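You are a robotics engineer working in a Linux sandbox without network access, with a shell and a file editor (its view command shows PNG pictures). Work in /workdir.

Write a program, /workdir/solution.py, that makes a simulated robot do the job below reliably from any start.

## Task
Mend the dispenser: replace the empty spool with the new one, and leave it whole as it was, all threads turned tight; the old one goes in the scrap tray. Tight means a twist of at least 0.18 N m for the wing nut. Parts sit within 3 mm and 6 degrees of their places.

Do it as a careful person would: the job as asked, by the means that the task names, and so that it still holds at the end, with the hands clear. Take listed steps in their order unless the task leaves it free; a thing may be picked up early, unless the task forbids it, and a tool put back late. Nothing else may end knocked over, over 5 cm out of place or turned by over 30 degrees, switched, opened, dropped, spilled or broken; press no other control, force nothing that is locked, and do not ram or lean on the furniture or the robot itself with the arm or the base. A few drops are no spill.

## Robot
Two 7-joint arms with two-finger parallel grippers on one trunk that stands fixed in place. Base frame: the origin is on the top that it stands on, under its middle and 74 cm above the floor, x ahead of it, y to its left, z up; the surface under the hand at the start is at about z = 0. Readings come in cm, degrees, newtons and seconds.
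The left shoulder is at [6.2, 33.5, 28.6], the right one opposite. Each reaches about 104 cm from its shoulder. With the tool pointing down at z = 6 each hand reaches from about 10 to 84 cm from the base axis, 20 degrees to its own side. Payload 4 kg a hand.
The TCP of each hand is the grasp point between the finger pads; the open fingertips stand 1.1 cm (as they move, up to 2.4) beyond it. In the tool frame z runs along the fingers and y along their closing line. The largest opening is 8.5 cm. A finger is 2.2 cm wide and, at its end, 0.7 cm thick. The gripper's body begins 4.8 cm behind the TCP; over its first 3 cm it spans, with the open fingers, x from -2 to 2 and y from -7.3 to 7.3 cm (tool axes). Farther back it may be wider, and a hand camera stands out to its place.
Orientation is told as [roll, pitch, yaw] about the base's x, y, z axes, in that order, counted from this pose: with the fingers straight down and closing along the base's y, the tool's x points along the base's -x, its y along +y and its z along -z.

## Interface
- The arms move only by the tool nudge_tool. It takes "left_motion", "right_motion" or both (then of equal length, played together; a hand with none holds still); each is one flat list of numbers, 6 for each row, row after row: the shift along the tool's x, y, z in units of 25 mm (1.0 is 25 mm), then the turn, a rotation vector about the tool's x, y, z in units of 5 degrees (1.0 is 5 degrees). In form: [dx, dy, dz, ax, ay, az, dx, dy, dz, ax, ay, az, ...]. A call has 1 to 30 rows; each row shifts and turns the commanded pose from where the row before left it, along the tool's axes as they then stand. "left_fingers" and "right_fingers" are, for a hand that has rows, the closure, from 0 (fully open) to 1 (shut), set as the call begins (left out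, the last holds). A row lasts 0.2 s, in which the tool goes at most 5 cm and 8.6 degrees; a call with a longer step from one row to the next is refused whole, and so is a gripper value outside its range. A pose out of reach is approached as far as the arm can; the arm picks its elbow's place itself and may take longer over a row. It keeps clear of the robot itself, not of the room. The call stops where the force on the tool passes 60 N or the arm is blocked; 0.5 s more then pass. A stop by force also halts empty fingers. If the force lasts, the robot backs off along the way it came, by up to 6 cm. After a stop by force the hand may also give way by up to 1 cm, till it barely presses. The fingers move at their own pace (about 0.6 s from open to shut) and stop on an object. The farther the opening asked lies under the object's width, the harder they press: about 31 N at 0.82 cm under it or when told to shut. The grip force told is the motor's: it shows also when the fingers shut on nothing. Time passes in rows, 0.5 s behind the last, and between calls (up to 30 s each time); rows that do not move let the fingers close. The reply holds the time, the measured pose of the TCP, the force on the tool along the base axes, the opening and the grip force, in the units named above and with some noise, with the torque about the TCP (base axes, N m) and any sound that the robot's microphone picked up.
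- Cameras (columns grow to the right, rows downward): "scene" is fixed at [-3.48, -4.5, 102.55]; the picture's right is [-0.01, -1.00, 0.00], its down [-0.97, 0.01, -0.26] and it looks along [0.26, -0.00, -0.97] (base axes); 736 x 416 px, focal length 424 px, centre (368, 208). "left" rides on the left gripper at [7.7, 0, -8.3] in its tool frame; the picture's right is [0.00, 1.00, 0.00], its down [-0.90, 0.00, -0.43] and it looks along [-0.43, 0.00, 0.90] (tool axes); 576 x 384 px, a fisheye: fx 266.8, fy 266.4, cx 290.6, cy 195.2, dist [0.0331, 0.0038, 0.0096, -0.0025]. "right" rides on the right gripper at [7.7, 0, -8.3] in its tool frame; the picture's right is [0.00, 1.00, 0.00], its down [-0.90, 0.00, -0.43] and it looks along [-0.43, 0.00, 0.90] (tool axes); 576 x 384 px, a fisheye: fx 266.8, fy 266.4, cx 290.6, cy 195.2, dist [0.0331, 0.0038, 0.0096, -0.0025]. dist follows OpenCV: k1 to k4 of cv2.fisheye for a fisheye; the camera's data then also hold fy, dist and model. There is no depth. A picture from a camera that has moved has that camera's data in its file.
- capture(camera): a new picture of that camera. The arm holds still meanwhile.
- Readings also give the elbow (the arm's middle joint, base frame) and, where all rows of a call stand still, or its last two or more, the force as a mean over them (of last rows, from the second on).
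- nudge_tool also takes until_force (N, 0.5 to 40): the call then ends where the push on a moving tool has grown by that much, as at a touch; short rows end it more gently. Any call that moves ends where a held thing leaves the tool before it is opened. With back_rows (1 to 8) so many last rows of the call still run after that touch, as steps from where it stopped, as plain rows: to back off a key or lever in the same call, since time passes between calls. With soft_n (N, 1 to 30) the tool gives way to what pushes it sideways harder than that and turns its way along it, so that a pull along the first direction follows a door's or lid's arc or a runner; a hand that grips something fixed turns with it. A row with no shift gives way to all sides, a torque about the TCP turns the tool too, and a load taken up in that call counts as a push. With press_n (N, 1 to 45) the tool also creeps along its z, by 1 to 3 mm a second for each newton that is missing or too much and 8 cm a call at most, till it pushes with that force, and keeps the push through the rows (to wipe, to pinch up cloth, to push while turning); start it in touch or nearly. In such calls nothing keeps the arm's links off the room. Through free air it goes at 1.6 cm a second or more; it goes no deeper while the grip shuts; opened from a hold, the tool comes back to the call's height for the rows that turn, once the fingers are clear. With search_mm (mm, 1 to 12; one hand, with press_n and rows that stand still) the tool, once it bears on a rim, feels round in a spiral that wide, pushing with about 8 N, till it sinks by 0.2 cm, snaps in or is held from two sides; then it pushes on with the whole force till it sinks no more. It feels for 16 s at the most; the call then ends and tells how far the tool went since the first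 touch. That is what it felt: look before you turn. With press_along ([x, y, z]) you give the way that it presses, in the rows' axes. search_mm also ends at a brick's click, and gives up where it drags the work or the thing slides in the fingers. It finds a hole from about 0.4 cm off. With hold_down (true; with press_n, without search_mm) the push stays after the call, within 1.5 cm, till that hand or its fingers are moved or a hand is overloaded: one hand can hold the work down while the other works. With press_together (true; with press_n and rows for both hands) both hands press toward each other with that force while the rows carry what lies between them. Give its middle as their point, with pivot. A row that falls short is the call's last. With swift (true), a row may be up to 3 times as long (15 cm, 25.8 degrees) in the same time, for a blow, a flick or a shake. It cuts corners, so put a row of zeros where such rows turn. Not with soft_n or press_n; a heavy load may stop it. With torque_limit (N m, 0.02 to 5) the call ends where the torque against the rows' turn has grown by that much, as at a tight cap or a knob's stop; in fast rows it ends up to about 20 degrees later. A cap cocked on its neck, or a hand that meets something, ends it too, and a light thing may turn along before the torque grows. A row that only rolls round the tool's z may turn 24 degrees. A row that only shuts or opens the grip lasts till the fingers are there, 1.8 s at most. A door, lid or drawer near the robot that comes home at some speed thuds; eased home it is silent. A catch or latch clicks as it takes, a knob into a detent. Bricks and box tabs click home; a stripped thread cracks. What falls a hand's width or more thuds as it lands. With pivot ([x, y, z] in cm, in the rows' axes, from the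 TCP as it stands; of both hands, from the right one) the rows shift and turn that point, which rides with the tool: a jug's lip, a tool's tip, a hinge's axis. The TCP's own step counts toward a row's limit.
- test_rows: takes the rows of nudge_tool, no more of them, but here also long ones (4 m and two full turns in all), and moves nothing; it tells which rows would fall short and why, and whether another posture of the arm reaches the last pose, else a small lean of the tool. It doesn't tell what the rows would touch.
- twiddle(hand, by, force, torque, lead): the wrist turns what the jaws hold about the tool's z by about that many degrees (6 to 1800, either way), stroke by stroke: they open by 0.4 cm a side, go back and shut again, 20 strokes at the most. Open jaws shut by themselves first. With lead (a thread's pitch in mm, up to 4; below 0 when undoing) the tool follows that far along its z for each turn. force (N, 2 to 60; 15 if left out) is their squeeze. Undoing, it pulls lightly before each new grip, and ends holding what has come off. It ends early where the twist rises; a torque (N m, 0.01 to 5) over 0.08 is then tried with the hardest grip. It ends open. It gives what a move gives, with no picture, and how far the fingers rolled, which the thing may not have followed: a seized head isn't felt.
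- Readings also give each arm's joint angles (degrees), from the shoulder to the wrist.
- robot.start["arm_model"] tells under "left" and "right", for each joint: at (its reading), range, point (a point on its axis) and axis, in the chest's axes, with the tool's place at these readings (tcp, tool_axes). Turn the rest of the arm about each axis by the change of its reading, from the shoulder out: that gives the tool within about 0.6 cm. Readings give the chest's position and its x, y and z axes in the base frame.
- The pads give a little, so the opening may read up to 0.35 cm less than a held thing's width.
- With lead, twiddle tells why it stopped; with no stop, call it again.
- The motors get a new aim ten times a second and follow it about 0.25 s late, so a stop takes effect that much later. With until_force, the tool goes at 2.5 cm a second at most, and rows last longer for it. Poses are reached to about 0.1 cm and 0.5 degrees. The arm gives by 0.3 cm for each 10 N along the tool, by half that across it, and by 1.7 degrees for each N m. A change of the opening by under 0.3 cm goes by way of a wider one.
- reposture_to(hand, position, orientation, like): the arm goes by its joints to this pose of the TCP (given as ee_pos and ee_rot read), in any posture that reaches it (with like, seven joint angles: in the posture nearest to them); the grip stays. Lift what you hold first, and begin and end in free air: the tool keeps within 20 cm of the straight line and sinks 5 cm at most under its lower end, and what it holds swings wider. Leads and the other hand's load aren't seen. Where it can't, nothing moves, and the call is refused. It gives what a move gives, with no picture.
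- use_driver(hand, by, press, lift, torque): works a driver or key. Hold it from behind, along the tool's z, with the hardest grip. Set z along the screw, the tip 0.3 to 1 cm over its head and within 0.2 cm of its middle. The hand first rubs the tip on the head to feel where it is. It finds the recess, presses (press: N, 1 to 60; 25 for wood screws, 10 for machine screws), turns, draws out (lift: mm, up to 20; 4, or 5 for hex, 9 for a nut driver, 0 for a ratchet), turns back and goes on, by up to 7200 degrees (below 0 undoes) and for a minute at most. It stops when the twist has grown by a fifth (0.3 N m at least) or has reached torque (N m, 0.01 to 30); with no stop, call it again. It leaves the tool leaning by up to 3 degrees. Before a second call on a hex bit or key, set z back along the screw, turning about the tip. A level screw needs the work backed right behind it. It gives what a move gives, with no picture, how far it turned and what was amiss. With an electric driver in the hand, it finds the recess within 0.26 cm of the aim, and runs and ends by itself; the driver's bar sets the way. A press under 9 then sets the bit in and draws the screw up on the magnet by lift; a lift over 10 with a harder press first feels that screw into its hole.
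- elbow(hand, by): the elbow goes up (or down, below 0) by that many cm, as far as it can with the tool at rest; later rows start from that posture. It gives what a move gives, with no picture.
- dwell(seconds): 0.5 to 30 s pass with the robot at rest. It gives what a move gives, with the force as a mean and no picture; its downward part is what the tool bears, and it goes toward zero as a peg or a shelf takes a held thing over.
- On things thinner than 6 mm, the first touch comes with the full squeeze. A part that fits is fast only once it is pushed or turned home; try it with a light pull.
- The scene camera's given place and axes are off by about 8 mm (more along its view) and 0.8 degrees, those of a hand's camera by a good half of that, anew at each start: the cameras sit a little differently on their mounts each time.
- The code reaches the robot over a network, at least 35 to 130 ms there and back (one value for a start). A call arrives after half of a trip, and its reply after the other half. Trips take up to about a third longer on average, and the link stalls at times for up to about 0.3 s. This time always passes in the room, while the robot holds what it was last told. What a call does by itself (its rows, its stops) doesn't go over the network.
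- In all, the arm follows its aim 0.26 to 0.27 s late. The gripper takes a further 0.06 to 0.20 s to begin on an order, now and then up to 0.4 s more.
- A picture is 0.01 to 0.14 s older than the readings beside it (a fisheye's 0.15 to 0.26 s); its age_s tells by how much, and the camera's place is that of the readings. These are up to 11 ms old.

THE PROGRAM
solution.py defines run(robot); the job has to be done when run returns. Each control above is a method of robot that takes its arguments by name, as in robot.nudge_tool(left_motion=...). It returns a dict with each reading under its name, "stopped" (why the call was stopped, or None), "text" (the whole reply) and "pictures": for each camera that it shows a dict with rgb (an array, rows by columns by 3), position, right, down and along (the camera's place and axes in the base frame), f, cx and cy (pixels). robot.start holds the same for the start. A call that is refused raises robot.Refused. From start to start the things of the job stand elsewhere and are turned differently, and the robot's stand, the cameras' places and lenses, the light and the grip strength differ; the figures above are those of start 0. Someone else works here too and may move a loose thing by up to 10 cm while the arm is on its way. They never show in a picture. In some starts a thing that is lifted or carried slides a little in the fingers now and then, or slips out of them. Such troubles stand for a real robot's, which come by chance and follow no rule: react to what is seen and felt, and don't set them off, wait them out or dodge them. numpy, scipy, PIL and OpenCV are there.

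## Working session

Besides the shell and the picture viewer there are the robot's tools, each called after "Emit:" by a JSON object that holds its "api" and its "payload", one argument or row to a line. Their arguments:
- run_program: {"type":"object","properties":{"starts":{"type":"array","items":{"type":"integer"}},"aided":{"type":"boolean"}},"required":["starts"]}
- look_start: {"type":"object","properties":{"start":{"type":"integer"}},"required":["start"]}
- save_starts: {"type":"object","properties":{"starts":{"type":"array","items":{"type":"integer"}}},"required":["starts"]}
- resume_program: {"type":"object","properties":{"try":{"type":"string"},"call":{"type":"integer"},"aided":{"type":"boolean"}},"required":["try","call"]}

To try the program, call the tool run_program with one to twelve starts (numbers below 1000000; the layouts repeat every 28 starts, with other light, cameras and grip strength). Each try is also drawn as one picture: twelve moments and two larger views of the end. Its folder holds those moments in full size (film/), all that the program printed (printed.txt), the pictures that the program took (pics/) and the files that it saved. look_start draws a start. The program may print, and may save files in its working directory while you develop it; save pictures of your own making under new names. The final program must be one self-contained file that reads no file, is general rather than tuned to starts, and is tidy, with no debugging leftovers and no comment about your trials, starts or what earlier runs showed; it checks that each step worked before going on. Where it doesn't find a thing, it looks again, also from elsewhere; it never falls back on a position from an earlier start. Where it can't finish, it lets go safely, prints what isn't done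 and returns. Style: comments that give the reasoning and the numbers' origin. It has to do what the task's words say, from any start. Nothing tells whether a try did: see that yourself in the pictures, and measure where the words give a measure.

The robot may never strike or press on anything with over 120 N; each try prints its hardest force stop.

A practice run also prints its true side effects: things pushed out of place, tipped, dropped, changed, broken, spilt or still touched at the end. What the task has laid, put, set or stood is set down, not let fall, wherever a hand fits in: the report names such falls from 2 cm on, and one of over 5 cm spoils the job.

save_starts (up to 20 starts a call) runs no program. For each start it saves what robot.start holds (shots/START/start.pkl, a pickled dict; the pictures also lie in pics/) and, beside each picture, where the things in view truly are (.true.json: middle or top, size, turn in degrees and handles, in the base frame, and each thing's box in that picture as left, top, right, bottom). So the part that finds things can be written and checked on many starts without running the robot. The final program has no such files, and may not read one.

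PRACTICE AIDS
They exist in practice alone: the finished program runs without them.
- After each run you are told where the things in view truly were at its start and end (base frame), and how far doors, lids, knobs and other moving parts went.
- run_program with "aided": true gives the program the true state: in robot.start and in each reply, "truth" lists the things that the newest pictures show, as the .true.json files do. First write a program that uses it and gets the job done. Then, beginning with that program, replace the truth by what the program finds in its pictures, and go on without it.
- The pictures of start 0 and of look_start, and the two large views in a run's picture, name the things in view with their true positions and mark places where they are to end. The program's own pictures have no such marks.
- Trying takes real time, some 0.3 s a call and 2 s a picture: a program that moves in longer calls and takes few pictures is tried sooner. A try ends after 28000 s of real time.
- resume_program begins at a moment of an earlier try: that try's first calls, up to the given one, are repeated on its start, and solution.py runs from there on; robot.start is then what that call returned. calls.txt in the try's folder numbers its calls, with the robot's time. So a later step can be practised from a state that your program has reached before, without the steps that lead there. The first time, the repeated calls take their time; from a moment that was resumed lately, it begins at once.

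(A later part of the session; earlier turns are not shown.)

```bash
cd /workdir; cat src/b_parts.py src/e_bench.py
```

```text
# ---------------------------------------------------------------------------------------------------------------------
# The parts. Their sizes are measured on the parts themselves, in close pictures and by the finger gap.
# ---------------------------------------------------------------------------------------------------------------------

@dataclass(eq=False)
class Part:
    """A shape in its own frame: the origin is the middle of its underside and z is its axis."""
    name: str
    height: float
    width: float  # across its round body; what the fingers shut on when it stands upright
    least: float  # the lowest score of a fit that is believed: about 2/3 of what the part scores in clear view
    drums: list = ()  # solid cylinders: radius, lowest z, highest z
    rings: list = ()  # other round edges, such as the mouth of a bore: radius, z
    wires: list = ()  # straight edges: two ends
    leans: list = ((0, 0),)  # the ways it can come to rest: lean of its axis, and spin about that axis
    tint: tuple = ("blue", 0.0, 1.0)  # a colour, and the least and most of its silhouette that has this colour

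    @cached_property
    def hull(self):
        """Points that enclose the part."""
        rims = [drum((0, 0), *size) for size in self.drums]
        return np.vstack([*rims, np.reshape(self.wires, (-1, 3)), 0 * UP, self.height * UP])

    @cached_property
    def spacing(self):
        """The step between outline samples, such that large and small parts get about equally many."""
        return 0.1 + 0.035 * np.ptp(self.hull, axis=0).max()


class Body(namedtuple("Body", "part p R")):
    """A part with its origin at p and its axes in the columns of R."""

    @property
    def middle(self):
        return self.p + self.R[:, 2] * self.part.height / 2

    @property
    def hull(self):
        return self.p + self.part.hull @ self.R.T

    @property
    def bottom(self):
        return self.hull[:, 2].min()

    @property
    def top(self):
        return self.hull[:, 2].max()

    @property
    def lean(self):
        return math.degrees(math.acos(np.clip(self.R[2, 2], -1, 1)))

    @property
    def upright(self):
        """Standing, if perhaps on something uneven: the next way for any part to rest is at a lean of 50."""
        return self.lean < 20

    @property
    def heading(self):
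        return math.degrees(math.atan2(self.R[1, 0], self.R[0, 0]))

    def shifted(self, by):
        return self._replace(p=self.p + by)

    def rotated(self, turn):
        """Turned about its middle."""
        return Body(self.part, self.middle + turn @ (self.p - self.middle), turn @ self.R)

    def put(self, place):
        """Moved so that its middle is over the place and its lowest point is level with it."""
        return self.shifted(place - at(self.middle, self.bottom))


def resting(part, place, lean=(0, 0)):
    return Body(part, np.zeros(3), Rotation.from_euler("zx", lean[::-1], degrees=True).as_matrix()).put(place)


WING = [(0.9, 1.03), (1.8, 2.2), (2.1, 2.1), (2.2, 1.5), (1.7, 0.6), (0.9, 0.15)]  # corners: radius, z
WINGS = [((side * a[0], y, a[1]), (side * b[0], y, b[1]))
         for a, b in zip(WING, WING[1:]) for side in (-1, 1) for y in (-0.17, 0.17)]
FLANGES = [(2.81, 0.15, 0.3), (2.81, 5.5, 5.65)]
BORES = [(0.6, 0.0), (0.6, 5.8)]
RIM = [(7, 7, 2.5), (7, -7, 2.5), (-7, -7, 2.5), (-7, 7, 2.5)]
ROLLING = [(0, 0), (90, 0)]
# The nut rests on its hub, on the slope of one wing, on its side either way, on the hub's edge and both wing tips,
# or upside down.
TUMBLING = [(0, 0), (50, 90), (90, 20), (90, -20), (122, 0), (180, 0)]

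# The two spools have the same flanges; the blue cord tells them apart.
FOOT = Part("dispenser", 1.5, 13.0, 0.4, [(6.48, 0.55, 1.13)], tint=("red", 0.3, 1))
NEW = Part("new spool", 5.8, 5.6, 0.45, FLANGES + [(2.5, 0.3, 5.5)], BORES, leans=ROLLING, tint=("blue", 0.02, 1))
OLD = Part("empty spool", 5.8, 5.6, 0.4, FLANGES + [(1.0, 0.3, 5.5)], BORES, leans=ROLLING, tint=("blue", 0, 0.02))
DISC = Part("brake disc", 1.2, 3.7, 0.42, [(1.84, 0.0, 1.1)], [(0.55, 0.0), (0.55, 1.1)], leans=ROLLING)
NUT = Part("wing nut", 2.2, 1.75, 0.34, [(0.9, 0.0, 1.03)], [(0.44, 0.0), (0.44, 1.03), (0.9, 1.03)], WINGS, TUMBLING)
TRAY = Part("scrap tray", 2.5, 14.0, 0.35, wires=list(zip(RIM, RIM[1:] + RIM[:1])), tint=("green", 0.25, 1))
EYE = Part("guide eye", 0.3, 1.6, 0, [(0.8, 0.0, 0.3)], [(0.5, 0.15)])

LOOSE = (NEW, OLD, DISC, NUT)
PLAIN = (OLD, DISC, NUT)  # with no colour of their own to know them by

# Heights over the table on the assembled dispenser.
SPINDLE = 9.8  # the tip of the spindle
SEAT = {OLD: 2.1, NEW: 2.1, DISC: 7.9, NUT: 9.1}  # the undersides of the parts on it
FLOORS = {FOOT: 1.55, TRAY: 0.4}  # what a part lies on when it is on the foot or in the tray
POST, EYE_LEVEL = 5.4, 4.4  # the cord's guide eye: from the spindle, and the height of its lower rim
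PITCH = 0.125  # of the spindle's thread

# The dispenser as it stands at the outset, with the top of the nut's hub but without the wings, whose turn is unknown.
STACK = Part("dispenser", 10.2, 13.0, 0.4, tint=("red", 0.2, 1), rings=[(0.44, 10.13), (0.9, 10.13)], drums=[
    *FOOT.drums, *[(r, low + SEAT[part], high + SEAT[part]) for part in (OLD, DISC) for r, low, high in part.drums]])


# ---------------------------------------------------------------------------------------------------------------------
# The bench: where the parts are, and where there is room
# ---------------------------------------------------------------------------------------------------------------------

CELL = 0.25  # of the map: about a pixel in the survey's pictures
FAR = 62.0  # the hand keeps to this side of x = FAR, as a plain wall behind the table would not show in the map
# Whatever is not seen to be bare table is taken for the worst thing on it: the leaflet, which is 27 high and leans
# back by 1 in 2.7.
TALL, STEEP = 27.0, 2.7


class Bench:
    """The known bodies, and a map of how deep each place lies inside the bare table (below 0: outside it)."""

    def __init__(self, shoulders):
        self.corner = np.array([-25.0, -115.0])  # the map covers all that the right arm reaches
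        self.cells = at(self.corner, 0) + np.moveaxis(np.mgrid[:420, :660, :1][..., 0], 0, -1) * CELL
        self.core = np.zeros(self.cells.shape[:2], bool)
        self.depth = np.full(self.core.shape, -99, np.float32)
        # Obstacles are upright columns (x, y, radius, top). These are the scene camera's mast and the arms' mounts.
        self.robot = [(2, 0, 7, 110)] + [(x, y, 5.5, 36) for x, y, _ in shoulders]
        self.bodies = {}

    def around(self, place, radius):
        return np.linalg.norm(self.cells[..., :2] - place[:2], axis=2) < radius

    @staticmethod
    def inside(mask):
        """How far each cell lies inside the mask."""
        return cv2.distanceTransform(np.uint8(mask), cv2.DIST_L2, 5) * CELL

    def survey(self, views):
        """Add to the map what has neither edges nor colour and is joined to the table around the dispenser.

        Patches have to be 3 cm wide, so that the table does not leak through a gap in an edge into something else
        that is plain; afterwards they are grown back. Known things count as bare here: they have their own columns.
        """
        for view in views:
            pixels = view.project(self.cells)
            grain = view.sample(view.grain, pixels)
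            coloured = view.sample(np.float32(sum(view.tints.values())), pixels) > 0.1
            plain = (np.hypot(grain[..., 0], grain[..., 1]) < 0.5) & (grain[..., 2] > 0.9) & ~coloured
            plain &= self.around(view.eye, 1.3 * view.eye[2])  # farther out, the view is too slanted to trust
            _, patches = cv2.connectedComponents(np.uint8(self.inside(plain) > 1.5))
            joined = patches[self.core | self.around(self.bodies[FOOT].p, 10)]
            self.core |= np.isin(patches, joined[joined > 0])
        bare = self.inside(~self.core) <= 2.1
        for x, y, radius, _ in self.robot:
            bare |= self.around(np.array([x, y]), radius + 2)
        for body in self.bodies.values():
            corners = np.rint((body.hull[:, 1::-1] - self.corner[::-1]) / CELL).astype(np.int32)
            outside = cv2.fillConvexPoly(np.ones(bare.shape, np.uint8), cv2.convexHull(corners), 0)
            bare |= self.inside(outside) < 1.5
        self.depth = np.maximum(self.depth, self.inside(bare) - self.inside(~bare) - 0.6)  # 0.6 was grown in excess

    def bare(self, points):
        cells = np.clip(np.rint((points[:, :2] - self.corner) / CELL), 0, np.subtract(self.depth.shape, 1))
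        return self.depth[tuple(cells.astype(int).T)]

    def amid_table(self, body):
        """Whether there is table around the body, as there is not around its picture on the leaflet."""
        return np.mean(self.bare(body.middle + (body.part.width / 2 + 4) * spokes(24)) > -0.7) > 0.3

    def fixtures(self):
        """The columns of the dispenser (foot, collar, spindle, guide post) and of the tray's walls."""
        columns = []
        if foot := self.bodies.get(FOOT):
            x, y, _ = foot.p
            columns += [(x, y, 6.5, FLOORS[FOOT]), (x, y, 2, SEAT[OLD]), (x, y, 0.5, SPINDLE),
                        (*(foot.p + POST * foot.R[:, 0])[:2], 0.8, 6.2)]
        if tray := self.bodies.get(TRAY):
            walls = [tray.p + tray.R @ p for a, b in TRAY.wires for p in np.linspace(a, b, 15)]
            columns += [(x, y, 0.6, TRAY.height) for x, y, _ in walls]
        return columns

    def loose(self, without):
        return [body for part, body in self.bodies.items() if part in LOOSE and part is not without]

    def room(self, points, without=None, above=0.0):
        """How far each point is from the nearest obstacle, leaving out one part and what is no higher than `above`."""
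        loose = [(*body.middle[:2], max(apart(p, body.middle) for p in body.hull), body.top)
                 for body in self.loose(without)]
        z, columns = points[:, 2], np.array(self.robot + self.fixtures() + loose)
        columns = columns[columns[:, 3] > above + 0.1]
        unknown = np.maximum(self.bare(points) + z / STEEP, z - TALL)
        known = np.maximum(cdist(points[:, :2], columns[:, :2]) - columns[:, 2], z[:, None] - columns[:, 3])
        return np.min([unknown, known.min(1), FAR - points[:, 0]], axis=0)

    def others(self, part, floor):
        """Hulls of the known things that stand up from `floor` and whose edges could be taken for the part's."""
        hulls = [body.hull for body in self.loose(part) if body.top > floor + 0.5]
        if part in PLAIN:
            hulls += [drum((x, y), radius, floor, top) for x, y, radius, top in self.fixtures() if top > floor + 0.5]
        return hulls

    def floors(self, spots, part):
        """The height at which the part would rest at each of the spots."""
        z = np.zeros(len(spots))
        for other, body in self.bodies.items():
            if part in LOOSE and other not in (part, NUT) and body.upright:
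                over = np.linalg.norm((spots - body.middle)[:, :2], axis=1) < other.width / 2
                z = np.maximum(z, over * FLOORS.get(other, body.top))
        return z

    def on_spindle(self, body):
        return body.part in LOOSE and apart(body.middle, self.bodies[FOOT].p) < 1 and body.bottom > 1.7

    def perch(self, body):
        """How high up a body lies that is not on the spindle. The higher, the less likely it is to have stayed."""
        return 0 if self.on_spindle(body) else body.bottom

    def move_dispenser(self, place):
        by = at(place, 0) - self.bodies[FOOT].p
        for part in [part for part, body in self.bodies.items() if part is FOOT or self.on_spindle(body)]:
            self.bodies[part] = self.bodies[part].shifted(by)
```

```bash
cd /workdir; sed -n 1,380p src/f_job.py
```

```text
# ---------------------------------------------------------------------------------------------------------------------
# Moving over the bench
# ---------------------------------------------------------------------------------------------------------------------

EMPTY = 0.7  # a smaller finger gap holds nothing: the thinnest grip is 1.03, and the pads give by up to 0.35
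TWIST = 110  # poses are chosen within this twist either way, which leaves the last joint 65 for the way there


class Mover:
    """Takes the right hand from place to place, over whatever lies between."""

    def __init__(self, robot):
        self.robot = robot
        self.arm, self.idle = Arm(robot, "right"), Arm(robot, "left")
        self.bench = Bench([self.arm.shoulder, self.idle.shoulder])
        self.bodies = self.bench.bodies
        self.held = None  # the body between the fingers, in the tool's frame

    def check_hold(self):
        if self.held and self.arm.gap < EMPTY:
            raise Trouble(f"the {self.held.part.name} slipped out")

    def cleared(self, pose, gap):
        """The pose, raised till the elbow need not fold past its stop and hand and load have 1.2 cm of room."""
        shape = np.vstack([*hand(gap), *([self.held.hull] if self.held else [])]) @ pose.R.T
        while pose.p[2] < HIGH and (self.arm.span(pose) < SPAN[0] or self.bench.room(pose.p + shape).min() < 1.2):
            pose = pose.raised(0.5)
        return pose

    def make_way(self, place):
        """Swing the left hand round its shoulder to 38 cm left of the place: two hands' widths and a part's."""
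        idle = self.idle
        y = min(place[1] + 38, idle.shoulder[1] + 30)
        if idle.p[1] < y - 4:
            across = max(y - idle.shoulder[1], -28)
            aside = at(idle.shoulder + [math.sqrt(35**2 - across**2), across, 0], HIGH)
            idle.withdraw()
            idle.go(Pose(aside, idle.yaw_for(aside, idle.twist)), step=3.6)

    def travel(self, goal, gap=None):
        """Go to the goal, or as low over it as there is room. A load goes low, so that a slip is a short fall."""
        self.make_way(goal.p)
        arm = self.arm
        way = [arm.pose, *arm.path(arm.pose, goal, 2.0 if self.held else 3.0, 8.4)]
        way = [self.cleared(pose, max(arm.gap, gap or 0)) for pose in way]
        heights = maximum_filter1d([pose.p[2] for pose in way], 3)  # up a step early, down a step late
        stops = [pose._replace(p=at(pose.p, z)) for pose, z in zip(way, heights)]
        arm.go(*stops, way[-1], step=2.4 if self.held else 3.6, still=2, gap=gap)
        self.check_hold()

    def rise(self, z, aside=0):
        """Go up slowly, and stop if anything catches: 8 N is well over the weight of any part."""
        pose = self.arm.pose.lifted_to(z)
        self.arm.go(pose._replace(p=pose.p + aside), step=0.5, until_force=8)
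        self.check_hold()

    def yaws(self, place):
        return [self.arm.yaw_for(place, twist) for twist in range(-TWIST, TWIST + 1, 10)]

    def crowding(self, pose, held):
        """The cost of a pose in which the fingers open round a body. 1.5 cm of room is free; a touch outweighs all."""
        blocks = pose.p + hand(opening_for(held)) @ pose.R.T
        room = self.bench.room(blocks.reshape(-1, 3), held.part, pose.carry(held).bottom)
        over_table = blocks[4:, :, 2].ravel()  # of body, camera and wrist
        return np.sum(np.maximum(1.5 - np.r_[room, over_table], 0) ** 2) + 100 * max(0, 0.2 - room.min())

    def choose(self, options):
        """Of options (cost, pose, note), the cheapest pose that the arm reaches, with its note.

        Twist and tilt cost a little too. Poses next to one that the robot could not reach are not asked about.
        """
        arm, failed = self.arm, []
        ranked = [(cost + ((pose.yaw - arm.yaw_for(pose.p, 0)) / 100) ** 2 + abs(pose.tilt) / 10, pose, note)
                  for cost, pose, note in options if SPAN[0] < arm.span(pose) < SPAN[1]]
        for _, pose, note in sorted(ranked, key=lambda option: option[0]):
            if all(abs(pose.yaw - yaw) > 12 or abs(pose.tilt - tilt) > 7 for _, yaw, tilt in failed):
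                if arm.reaches(pose):
                    return pose, note
                failed.append(pose)
        raise Trouble("no pose of the hand reaches the place")


# ---------------------------------------------------------------------------------------------------------------------
# Finding things. Far views give guesses, and a guess is believed only once close views from three sides agree with it.
# ---------------------------------------------------------------------------------------------------------------------

class Finder(Mover):
    """Keeps the bench's bodies up to date with the hand camera."""

    def __init__(self, robot):
        super().__init__(robot)
        self.mount = np.zeros(6)  # the hand camera's correction
        self.seats = dict(SEAT)  # the nut's changes as it turns
        self.misses = []  # place and yaw of each grasp that came to nothing

    def look(self):
        """A picture without the fingers, the gripper's body and the load."""
        arm = self.arm
        picture = self.robot.capture(camera=arm.side)["pictures"][arm.side]
        load = [arm.carries(self.held).hull] if self.held else []
        return View(picture, self.mount, [*(arm.p + hand(arm.gap)[:6] @ arm.R.T), *load])

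    def look_from(self, place, twist):
        """A picture from the place, or from as near as the hand gets. 5 degrees off the twist count as 1 cm higher."""
        arm = self.arm
        gap, tilt = (None, arm.pose.tilt) if self.held else (OPEN, 0)
        wish = arm.yaw_for(place, twist)
        poses = [self.cleared(Pose(place, wish + by, tilt), gap or arm.gap)
                 for by in (0, -20, 20, -40, 40) if abs(twist + by) <= TWIST]
        with suppress(OutOfReach):
            self.travel(min(poses, key=lambda pose: pose.p[2] + abs(pose.yaw - wish) / 5), gap)
        return self.look()

    def twists(self, *twists):
        """The twists, beginning with the end that is nearer."""
        return twists if self.arm.twist < 0 else twists[::-1]

    def in_reach(self, place):
        """Within the arm's span, off the trunk, and with room for the hand before the far end."""
        return 10 < apart(place, self.arm.shoulder) < 70 and apart(place, (0, 0)) > 10 and -12 < place[0] < FAR - 12

    def could_be(self, part, spots):
        """A plain part is not looked for inside other things, whose edges might add up to its outline."""
        return self.bench.room(spots, part) > 0.4 if part in PLAIN else np.ones(len(spots), bool)

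    def plausible(self, views, body):
        if not tinted(views, body):
            return False
        if body.part not in PLAIN or self.bench.on_spindle(body):
            return True
        return self.bench.amid_table(body) and self.could_be(body.part, body.middle[None])[0]

    def matches(self, view, part, tiles, half):
        """The best match on the spindle, and in each square tile for each floor and each way the part can rest."""
        if part in LOOSE:
            axis = self.bodies[FOOT].p
            if any(apart(tile, axis) < 1.5 * half for tile in tiles):
                yield sweep(view, resting(part, at(axis, self.seats[part])), 0.3)
        views = {}
        for tile in tiles:
            spots = at(tile, 0) + half / 7 * lattice(7)
            floors = self.bench.floors(spots, part)
            for floor in np.unique(floors):
                if floor not in views:
                    views[floor] = view.without(self.bench.others(part, floor))
                middles = spots[floors == floor] + (floor + part.height / 2) * UP
                middles = middles[self.could_be(part, middles)]
                if len(middles) and views[floor].hints(part, middles):
                    for lean in part.leans:
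                        match = sweep(views[floor], resting(part, at(tile, floor), lean), half)
                        if cdist(middles[:, :2], [match.body.middle[:2]]).min() < 1:
                            yield match

    def candidates(self, views, part, centre, radius):
        """Guesses within the radius, best first: well matched, with table around, low down and near the centre.

        Tiles are 6 cm wide, over which a part's outline hardly changes, and overlap a little.
        """
        def rank(match):
            score, body = match
            perch = np.interp(self.bench.perch(body), [0.1, 0.4, 9], [0, 0.15, 0.3])
            return score + 0.3 * self.bench.amid_table(body) - perch - 0.2 * apart(body.middle, centre) / radius

        tiles = [tile for tile in at(centre, 0) + 6 * lattice(radius // 6)
                 if apart(tile, centre) < radius + 3 and self.in_reach(tile)]
        found = [match for view in views for match in self.matches(view, part, tiles, 3.2)
                 if match.score > 0.6 * part.least and self.plausible([view], match.body)]
        return [body for _, body in sorted(found, key=rank, reverse=True)]

    def lookouts(self, centre):
        """Ever wider searches: over the centre, high over the dispenser, then from a ring round it."""
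        middle = self.bodies[FOOT].p if FOOT in self.bodies else centre
        places = [at(centre, 18), at(middle, 32)] + [at(middle + 24 * way, 24) for way in spokes(6)]
        for place in filter(self.in_reach, places):
            self.arm.unwind()
            yield [self.look_from(place, twist) for twist in self.twists(-85, 85)], place, place[2] + 6

    def guesses(self, part, centre, first):
        """Up to three new guesses from each search (views, centre, radius), beginning with those in `first`.

        A place where three grasps found nothing is passed over.
        """
        tried = []
        for views, place, radius in chain(first, self.lookouts(centre)):
            enough = len(tried) + 3
            for guess in self.candidates(views, part, place, radius):
                missed = sum(math.dist(guess.middle, p) < 2 for p, _ in self.misses)
                if len(tried) < enough and missed < 3 and all(math.dist(guess.middle, p) > 3 for p in tried):
                    tried.append(guess.middle)
                    yield guess
        raise Missing(f"the {part.name} is nowhere to be seen")

    def refined(self, views, body):
        """Foot and tray lie flat on the table. A part may be a little askew, and more so if it is rolling."""
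        views = [view.without(self.bench.others(body.part, body.bottom)) for view in views]
        if body.part not in LOOSE:
            return fit(views, body, [1, 1, 0, 0, 0, 5], reaches=(4, 3, 2))
        if body.upright or body.part is NUT:
            return fit(views, body, [0.5, 0.5, 0.4, 6, 6, 10], reaches=(4, 3, 2))
        return fit(views, body, [0.5, 0.5, 0.6, 15, 15, 10], reaches=(8, 5, 3, 2))

    def steadied(self, body):
        """Take the noise out of a fit: what nearly stands on a known floor stands on it."""
        if body.lean > 90 and body.part is not NUT:  # spools and disc are the same either way up
            body = body.rotated(turned(180 * body.R[:, 0]))
        if body.lean > 12:
            return body
        seated = self.bench.on_spindle(body)
        floor = self.seats[body.part] if seated else self.bench.floors(body.middle[None], body.part)[0]
        z = floor if abs(body.p[2] - floor) < 0.6 else body.p[2]
        return resting(body.part, at(body.middle, z), (0, body.heading))

    def inspect(self, guess):
        """Look at a guess from three sides, near enough for it to fill the gap between the fingers. None if wrong."""
        part = guess.part
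        self.arm.unwind()
        over = at(guess.middle, guess.top + 3 + part.width)
        views = [self.look_from(over, twist) for twist in self.twists(-75, 0, 75)]
        rough = [match for view in views for match in self.matches(view, part, [guess.middle], 1.5 + part.width / 2)]
        rough.sort(key=lambda match: -match.score)
        fits = [self.refined(views, body) for _, body in rough[:8]]
        fits = [match for match in fits if self.plausible(views, match.body)
                and match.score >= part.least + 0.1 * (self.bench.perch(match.body) > 3)]
        if not fits:
            return None
        self.bodies[part] = self.steadied(best(fits).body)
        self.bench.survey(views)
        return self.bodies[part]

    def find(self, part, centre, first=()):
        return next(filter(None, map(self.inspect, self.guesses(part, centre, first))))

    def check_dispenser(self, view):
        """Follow the dispenser if it has slid by more than a fit's error. False if the hand had to go and search."""
        was = self.bodies[FOOT]
        seen = recheck(view, was)
        now = seen or self.find(FOOT, was.p)
        self.bodies[FOOT] = was
        if apart(now.p, was.p) > 0.12:
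            self.bench.move_dispenser(now.p)
        return seen is not None

    def calibrate(self, views, axis):
        """Fit the camera's correction and the spindle's place together: first to the large foot, then to all of it.

        The camera's error turns with the wrist and the dispenser does not, so views from all round tell them apart.
        """
        for model, reaches in ((FOOT, (16, 8, 4)), (STACK, (4, 3, 2))):
            score, body = fit(views, resting(model, at(axis, 0)), [1, 1, 0, 0, 0, 0], reaches, self.mount)
            axis = tuple(body.p[:2])
        return axis if score >= STACK.least and tinted(views, body) else None

    def survey(self):
        """Find the dispenser, calibrate the camera on it, map the table, and find the tray and the new spool."""
        arm = self.arm
        arm.withdraw()
        arm.go(Pose(arm.pose.p, arm.yaw_for(arm.pose.p, 0)), still=2, gap=OPEN)
        ahead = at(arm.shoulder + [28, 0, 0], HIGH)  # the middle of the arm's reach
        scene = self.robot.capture(camera="scene")["pictures"]["scene"]
        overview = [View(scene, np.zeros(6))], ahead, 60

        # Till the table is mapped, the hand stays above the tallest thing.
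        for guess in self.guesses(STACK, ahead, [overview, ([self.look()], arm.p, 42)]):
            views = [self.look_from(at(guess.p, TALL + 5), twist) for twist in self.twists(-85, 0, 85)]
            self.mount[:] = 0
            if axis := self.calibrate(views, np.mean([slide(view, guess, 6).body.p for view in views], axis=0)):
                break
        self.bodies.update({part: resting(part, at(axis, SEAT.get(part, 0))) for part in (FOOT, OLD, DISC, NUT)})
        self.bench.survey(views)

        # Views at several heights also fix the camera's place along its line of sight.
        close = [self.look_from(at(axis, z), twist) for twist, z in zip(self.twists(-90, 0, 90), (15, 21, 15))]
        if not (axis := self.calibrate(views + close, axis)):
            raise Trouble("the dispenser does not look as it should")
        self.bench.move_dispenser(axis)
        self.bench.survey(close)

        # The foot's heading is that of its guide post, which the fingers have to miss.
        axis = at(axis, 0)
        eye = resting(EYE, axis + [POST, 0, EYE_LEVEL], (90, 0)).rotated(turned(90 * UP))
        self.bodies[FOOT] = resting(FOOT, axis, (0, bearing_of(close, eye, axis)))
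        self.bodies[NUT] = resting(NUT, at(axis, SEAT[NUT]), (0, bearing_of(close, self.bodies[NUT], axis)))
        for part in (TRAY, NEW):
            self.find(part, axis, [(views, axis, 42), overview])


# ---------------------------------------------------------------------------------------------------------------------
# Turning the wing nut. The fingers hold its hub between the wings and turn it by half turns, following the pitch.
# ---------------------------------------------------------------------------------------------------------------------

NUT_GRIP = 2.75  # of the TCP over the nut's underside: the fingertips, 2.4 beyond it, clear the disc by 0.35
STROKES = 18  # the thread is 0.7 long, or 11 half turns; the rest is in reserve


class Turner(Finder):
    """Works the nut on the spindle, and counts its turns to know its height."""

    def nut_level(self, by):
        return np.clip(self.seats[NUT] + PITCH * by / 360, SEAT[NUT], SPINDLE)

    def nut_pose(self, by):
        return Pose(at(self.bodies[FOOT].p, self.nut_level(by) + NUT_GRIP), self.arm.pose.yaw + by)

    def turn_nut(self, by, limit):
        """False if the torque grew by the limit before the turn was done."""
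        before = self.arm.pose.yaw
        free = self.arm.move(self.nut_pose(by), torque_limit=limit)
        self.seats[NUT] = self.nut_level(self.arm.pose.yaw - before)
        return free

    def regrip(self, by):
        """Open wider than the wings' 4.4, turn the hand back round them, and take the hub again."""
        arm = self.arm
        arm.grip(5.6)
        arm.go(self.nut_pose(0)._replace(yaw=arm.pose.yaw + by), turn=12)  # a plain roll may be quicker than 8.6
        arm.settle()
        arm.grip(0)
        if abs(arm.gap - NUT.width) > 0.45:
            raise Trouble("the fingers missed the hub of the wing nut")

    def engaged(self):
        """Whether the thread holds the nut back. The arm gives 0.3 cm for 10 N, so each step adds 5 N at most."""
        arm, pose = self.arm, self.arm.pose
        for step in range(1, 7):
            arm.move(pose.raised(0.15 * step), still=3)
            if arm.gap < EMPTY:
                raise Trouble("the wing nut slipped out")
            if arm.read("force")[2] < -3:
                arm.go(arm.pose.raised(-0.15))
                return True
        return False

    def unscrew(self):
        """From the last turn on, pull lightly before each new grip: a nut that is free must not be let go."""
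        arm, free = self.arm, True
        for _ in range(STROKES):
            if (self.seats[NUT] > SPINDLE - 0.1 or not free) and not self.engaged():
                self.seats[NUT] = SPINDLE
                return
            if not free:
                raise Trouble("the wing nut is stuck")
            if arm.twist > 60:
                self.regrip(-180)
            seated = self.seats[NUT] < SEAT[NUT] + 0.05  # it takes more to break it loose than to run it up
            free = self.turn_nut(min(180, 100 - arm.twist), 0.4 if seated else 0.25)
        raise Trouble("the wing nut does not come off")

    def run_down(self):
        """Turn till the twist rises, which has to be where the nut meets the disc. The limit is under the task's."""
        for _ in range(STROKES):
            self.regrip(180)
            if not self.turn_nut(-180, 0.14):
                break
        else:
            raise Trouble("the wing nut never comes down")
        if self.seats[NUT] > SEAT[NUT] + 0.2:
            raise Trouble("the wing nut binds before it is down")

    def tighten(self):
        """Go on in steps of 5 degrees, since a stop by torque comes too late, and read the torque after each.

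        The task asks for 0.18 and a reading is good to 0.04, so two readings over 0.22 are proof. For a margin the
        hand goes on to two over 0.3, or four over 0.25 in case the whole dispenser has begun to turn. Against that,
        it also bears down by 0.15 cm, which is 5 N.
        """
        arm, torques = self.arm, []

        def over(limit):
            return sum(torque > limit for torque in torques)

        self.seats[NUT] = SEAT[NUT]
        if arm.twist < -40:  # the 14 steps have to stay within TWIST
            self.regrip(180)
        while len(torques) < 14 and over(0.3) < 2 and over(0.25) < 4:
            arm.go(self.nut_pose(-5).raised(-0.15))
            torques.append(arm.read("torque")[2])
        if over(0.22) < 2:
            raise Trouble("the wing nut does not come tight")
```

```bash
cd /workdir; sed -n 380,720p src/f_job.py
```

```text
            raise Trouble("the wing nut does not come tight")
        print(f"The wing nut holds at least {sorted(torques)[-2]:.2f} N m.")


# ---------------------------------------------------------------------------------------------------------------------
# Taking and putting. A grip is neat if it holds an upright part squarely, so that it can go on the spindle. A part
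# that is held in any other way is first stood on the table and taken again.
# ---------------------------------------------------------------------------------------------------------------------

TAKE_TILTS = (0, 8, 16, 24, 35, 45, -8, -16, -24)  # a tilt changes the reach, and leaves range to right a lying part
PUT_TILTS = np.arange(-66, 46)  # beyond these, the wrist or the camera comes down on the table


def righting(held, tilts=PUT_TILTS):
    """How far a held body leans at each of these tilts of the hand. Only the nut has an upside."""
    up = -np.sin(np.radians(tilts)) * held.R[0, 2] - np.cos(np.radians(tilts)) * held.R[2, 2]
    return np.degrees(np.arccos(np.clip(up if held.part is NUT else abs(up), -1, 1)))


def opening_for(held):
    """A finger gap that leaves at least 0.8 cm on each side of the body."""
    return np.clip(2 * np.abs(held.hull[:, 1]).max() + 1.6, 4.2, OPEN)


def grasp(body, yaw, tilt):
    """The pose in which the fingers shut on the body, and whether they then hold it upright by its round sides.

    The pads' middle, 1.1 behind the fingertips, goes to a level on the body's axis: that of the nut's hub or wings,
    the middle of the disc or of a lying spool, or just under the upper flange of a standing one.
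    """
    part, R = body.part, Pose(None, yaw, tilt).R
    along_wings, _, along_axis = np.abs(R[:, 1] @ body.R) > 0.7
    if part is NUT:
        level, width = (1.55, 4.4) if along_wings else (0.55, part.width)
    elif part is DISC or not body.upright:
        level, width = part.height / 2, part.height if along_axis else 2 * part.drums[-1][0]
    else:
        level, width = 5.1, part.width
    tip = fingertip(width)
    p = body.p + level * body.R[:, 2] + (1.1 - tip) * R[:, 2]
    lowest = p[2] + tip * R[2, 2] - 1.1 * abs(R[2, 0])
    p[2] += max(0, body.bottom + (0.3 if body.upright else 0.05) - lowest)  # the fingertips stay off the floor
    return Pose(p, yaw, tilt), body.upright and width < part.width + 0.1


def placing(held, place, yaw, tilt):
    """The pose in which a held body rests on the place."""
    pose = Pose(np.zeros(3), yaw, tilt)
    body = pose.carry(held)
    return pose._replace(p=body.put(place).p - body.p)


def hover(pose, gap, top):
    """Straight over the pose, with the fingertips 1.5 cm over `top`."""
    lowest = (pose.p + hand(gap)[:2].reshape(-1, 3) @ pose.R.T)[:, 2].min()
    return pose.raised(top + 1.5 - lowest)


class Handler(Turner):
    """Picks a part up wherever and however it lies, and puts it on the table, in the tray or on the spindle."""

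    def __init__(self, robot):
        super().__init__(robot)
        self.neat = False
        self.lost = None  # where to begin the search for the part in hand, if it has gone astray

    def headings(self, body):
        """Yaws for a grasp, each with its skew from square. A standing spool or disc is square from all sides."""
        if body.upright and body.part is not NUT:
            return [(yaw, 0) for yaw in self.yaws(body.middle)]
        x, y, _ = body.R[:, 0 if body.part is NUT else 2]
        heading, middle = math.degrees(math.atan2(y, x)), self.arm.yaw_for(body.middle, 0)
        return [(middle + wrap(heading + quarter + skew - middle), skew)
                for quarter in range(0, 360, 90) for skew in (0, -15, 15, -30, 30)]

    def delivers(self, held, tilt):
        """Whether the arm can still fold far enough at the part's goal with this tilt."""
        part = held.part
        goal = at(self.bodies[TRAY].p, FLOORS[TRAY]) if part is OLD else at(self.bodies[FOOT].p, SEAT[part])
        return part is NUT or self.arm.span(placing(held, goal, self.arm.yaw_for(goal, 0), tilt)) > SPAN[0] + 1

    def grasps(self, body):
        """Options for `choose`, noted as neat or not. The weights put room first, then grasps that have not missed
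        before, then those that can stand a lying part up, then neat ones. The nut has to be held without a tilt."""
        for yaw, skew in self.headings(body):
            missed = sum(math.dist(p, body.middle) < 2 and abs(wrap(yaw - was)) < 25 for p, was in self.misses)
            for tilt in TAKE_TILTS:
                pose, square = grasp(body, yaw, tilt)
                held = pose.take(body)
                straight = abs(skew) < 20 and abs(tilt) <= (0 if body.part is NUT else 24)
                neat = square and straight and self.delivers(held, tilt)
                cost = self.crowding(pose, held) + 20 * missed + 6 * (not neat) + (skew / 10) ** 2
                if not body.upright:  # let go at a lean of up to 20, a part is sure to tip onto its base
                    cost += min(max(0, righting(held).min() - 20) / 2, 18) + 8 * (abs(tilt) > 24)
                yield cost, pose, neat

    def approach(self, part):
        """Hover over the part and see that it is still there; returns the grasp and whether it is neat."""
        for _ in range(4):
            if self.lost is not None:
                self.find(part, self.lost)
                self.lost = None
            body = self.bodies[part]
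            pose, neat = self.choose(self.grasps(body))
            seated, opening = self.bench.on_spindle(body), opening_for(pose.take(body))
            self.travel(hover(pose, opening, max(body.top, SPINDLE * seated)), opening)
            if not body.upright:  # it has only just been inspected
                return pose, neat
            view = self.look()
            if seated and not self.check_dispenser(view):
                continue
            seen = recheck(view, self.bodies[part])
            if seen is None:
                self.lost = body.middle
                continue
            # The spindle's place is known better than one picture tells, and so is any place better than a slant one.
            if seated or (abs(pose.tilt) > 25 and apart(seen.middle, body.middle) < 1):
                seen = self.bodies[part]
            self.bodies[part] = seen
            if abs(wrap(seen.heading - body.heading, 180)) < 25:  # else the fingers would come down on the wings
                return grasp(seen, pose.yaw, pose.tilt)[0], neat
        raise Trouble(f"the {part.name} is not where it seemed to be")

    def pick(self, part):
        """Take the part and lift it clear, unscrewing it first if it is the nut on the spindle."""
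        arm = self.arm
        pose, neat = self.approach(part)
        body, above = self.bodies[part], arm.pose.p[2]
        seated = self.bench.on_spindle(body)
        arm.go(pose._replace(p=at(pose.p, above)))
        arm.settle()
        self.misses.append((body.middle, pose.yaw))
        if arm.feel(above - pose.p[2], 6) and arm.p[2] > pose.p[2] + 0.4:
            raise Trouble(f"the fingers met something on the way down to the {part.name}")
        arm.grip(0)
        if arm.gap < EMPTY:
            raise Trouble(f"the fingers missed the {part.name}")
        self.misses.pop()
        self.neat = neat and abs(arm.gap - part.width) < 0.45  # the pads' give and the reading's noise
        held = arm.takes(body)
        if part is NUT and seated:
            self.unscrew()
        self.held = held.shifted([0, -held.middle[1], 0])  # the fingers have centred it between them
        del self.bodies[part]
        if seated:
            self.rise(arm.pose.p[2] + SPINDLE + 1.3 - body.p[2])
        else:
            out = at(body.middle - self.bodies[FOOT].p, 0)  # from the foot, it first has to leave the flange's shadow
            self.rise(arm.pose.p[2] + 2, 2 * out / np.linalg.norm(out) * (np.linalg.norm(out) < 6))

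    def placings(self, place, tilts):
        """Options for `choose` that stand the held part on the place."""
        for tilt, lean in zip(tilts, righting(self.held, tilts)):
            for yaw in self.yaws(place):
                pose = placing(self.held, place, yaw, tilt)
                yield lean / 2 + self.crowding(pose, self.held), pose, None

    def upright_tilt(self):
        return PUT_TILTS[righting(self.held).argmin()]

    def release(self, body):
        """Let go of a part that rests as `body`, rise clear of it, and return it as it is then seen."""
        arm, opening = self.arm, opening_for(self.arm.takes(body))
        arm.grip(opening)
        self.held, self.bodies[body.part] = None, body
        self.rise(hover(arm.pose, opening, max(body.top, SPINDLE * self.bench.on_spindle(body))).p[2])
        arm.go(arm.pose, still=1)
        seen = (self.neat and recheck(self.look(), body)) or self.inspect(body)
        if not seen:
            raise Trouble(f"the {body.part.name} is not where it was put")
        return seen

    def seat(self, body):
        if not self.bench.on_spindle(self.release(body)):
            raise Trouble(f"the {body.part.name} is not on the spindle")

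    def set_down(self, place):
        """Lower the part till it touches, so that it never falls. Its height is less sure if the grip is not neat."""
        arm = self.arm
        pose, _ = self.choose(self.placings(place, [self.upright_tilt(), *PUT_TILTS[::8]]))
        self.travel(pose.raised(3))
        touched = arm.feel(arm.pose.p[2] - pose.p[2] + (1 if self.neat else 2))
        self.check_hold()
        if not touched or arm.p[2] > pose.p[2] + (1 if self.neat else 2.5):
            raise Trouble(f"the {self.held.part.name} did not come down where it should")
        body = self.steadied(arm.carries(self.held))
        self.neat = self.neat and body.lean < 1
        return self.release(body)

    def park(self):
        """Stand the part on bare table: in easy reach, with room for the open hand (9 cm), and near the dispenser."""
        axis = self.bodies[FOOT].p
        spots = np.vstack([axis + r * spokes(36) for r in (13, 16, 19, 22, 26)])
        spots = spots[[27 < apart(spot, self.arm.shoulder) < 60 for spot in spots]]
        merit = np.minimum(self.bench.room(spots), 9) - 0.1 * np.linalg.norm(spots - axis, axis=1)
        self.set_down(spots[merit.argmax()])

    def scrap(self):
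        """Look at the tray again, as it is loose, and stand the part in its middle."""
        tray = self.bodies[TRAY]
        view = self.look_from(at(tray.p, 16), 0)
        tray = self.bodies[TRAY] = recheck(view, tray) or self.find(TRAY, tray.p)
        if apart(self.set_down(at(tray.p, FLOORS[TRAY])).middle, tray.p) > TRAY.width / 2 - 1:
            raise Trouble("the empty spool is not in the tray")

    def height_held(self):
        return self.arm.carries(self.held).p[2]

    def over_spindle(self, yaw=None, offset=0):
        """Bring the held part's bore over the spindle, as a fresh picture of the foot places it."""
        arm, part = self.arm, self.held.part
        for _ in range(3):
            axis = self.bodies[FOOT].p
            if yaw is None:
                pose, _ = self.choose(self.placings(at(axis, SEAT[part]), [self.upright_tilt()]))
            else:
                pose = Pose(None, yaw, 0)
            self.travel(placing(self.held, at(axis, SPINDLE + 1), pose.yaw, pose.tilt))
            if self.check_dispenser(self.look()):
                break
        else:
            raise Trouble("the dispenser is not where it seemed to be")
        arm.go(placing(self.held, at(self.bodies[FOOT].p, SPINDLE + 0.9) + offset, pose.yaw, pose.tilt))
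        arm.settle()
        self.check_hold()

    def thread(self):
        """Slip a spool or the disc over the spindle and down to its seat, feeling for the bore in case it has slid.

        One press goes 8 cm at most, and a spool has 8.6 to go.
        """
        arm, part = self.arm, self.held.part
        self.over_spindle()
        for _ in range(2):
            if self.height_held() > SEAT[part] + 0.9:
                arm.follow([arm.pose] * 3, press_n=8, search_mm=5, press_along=(-arm.R[2]).tolist())
                self.check_hold()
        touched = arm.feel(1.2)
        self.check_hold()
        if not touched or abs(self.height_held() - SEAT[part]) > 0.9:
            raise Trouble(f"the {part.name} does not go down the spindle")
        self.seat(resting(part, at(self.bodies[FOOT].p, SEAT[part])))

    def screw_on(self):
        """Start the nut with half a turn under a light press, and let go only once the thread holds it.

        The thread takes within about 0.25 cm of the axis, so four more tries at 0.2 cover twice that.
        """
        arm = self.arm
        for offset in (0, *(0.2 * spokes(4))):
            self.over_spindle(arm.yaw_for(self.bodies[FOOT].p, 90), offset)
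            touched = arm.feel(1.8)
            self.check_hold()
            if not touched or abs(self.height_held() - SPINDLE) > 0.8:
                raise Trouble("the wing nut did not meet the tip of the spindle")
            arm.go(arm.pose._replace(yaw=arm.pose.yaw - 180), press_n=5, torque_limit=0.25)
            if self.engaged():
                break
        else:
            raise Trouble("the wing nut does not take the thread")
        self.held, self.seats[NUT] = None, SPINDLE - PITCH / 2
        self.run_down()
        self.tighten()
        self.seat(resting(NUT, at(self.bodies[FOOT].p, SEAT[NUT]), (0, arm.pose.yaw)))


# ---------------------------------------------------------------------------------------------------------------------
# The job
# ---------------------------------------------------------------------------------------------------------------------

class Job(Handler):
    """Sees each part through to its place, whatever happens to it on the way."""

    def shift(self, part, put):
        """Take the part and put it. A part that has fallen over takes several rounds to stand up and grip neatly."""
        self.misses = []
        for _ in range(12):
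            try:
                if not self.held:
                    self.pick(part)
                if self.neat or put in (self.park, self.scrap):
                    return put()
                self.park()
            except Missing:
                raise
            except (Trouble, self.robot.Refused) as trouble:
                print(f"Trying again with the {part.name}: {trouble}.")
                self.recover(part)
        raise Trouble(f"the {part.name} could not be brought to its place")

    def recover(self, part):
        """Back off upwards. A part that is held and comes along is kept; any other is let go and searched for."""
        arm = self.arm
        arm.resync()
        self.neat = False
        free = self.held and arm.gap > EMPTY and arm.read("force")[2] > -5
        if not (free and arm.move(arm.pose.raised(3), step=0.5, until_force=8)):
            if self.lost is None:
                self.lost = self.bodies[part].middle if part in self.bodies else arm.p
            self.held = None
            self.bodies.pop(part, None)
            if arm.gap > 0.15:  # open only a little, as there may be something beside the fingers
                arm.grip(min(OPEN, arm.gap + 2.5))
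            arm.move(arm.pose.raised(5), step=0.5, until_force=8)
        arm.unwind()

    def leave(self):
        """Set down what is still held, failing that wherever the hand is, and take the hand clear."""
        arm = self.arm
        if self.held:
            with suppress(Trouble, self.robot.Refused):
                self.park()
        if self.held:
            arm.feel(arm.pose.p[2])
            arm.grip(OPEN)
        arm.move(arm.pose.lifted_to(30))


def run(robot):
    job = Job(robot)
    steps = [("find the dispenser, the new spool and the scrap tray", job.survey),
             ("take the wing nut off", lambda: job.shift(NUT, job.park)),
             ("take the brake disc off", lambda: job.shift(DISC, job.park)),
             ("put the empty spool in the scrap tray", lambda: job.shift(OLD, job.scrap)),
             ("put the new spool on", lambda: job.shift(NEW, job.thread)),
             ("put the brake disc back", lambda: job.shift(DISC, job.thread)),
             ("screw the wing nut on and tighten it", lambda: job.shift(NUT, job.screw_on))]
    for number, (_, step) in enumerate(steps):
        try:
            step()
        except Exception as trouble:  # whatever it is, the hand still has to let go safely
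            print(f"Stopped: {trouble}. Not done:", "; ".join(name for name, _ in steps[number:]))
            break
    else:
        print("The dispenser is mended.")
    job.leave()
```

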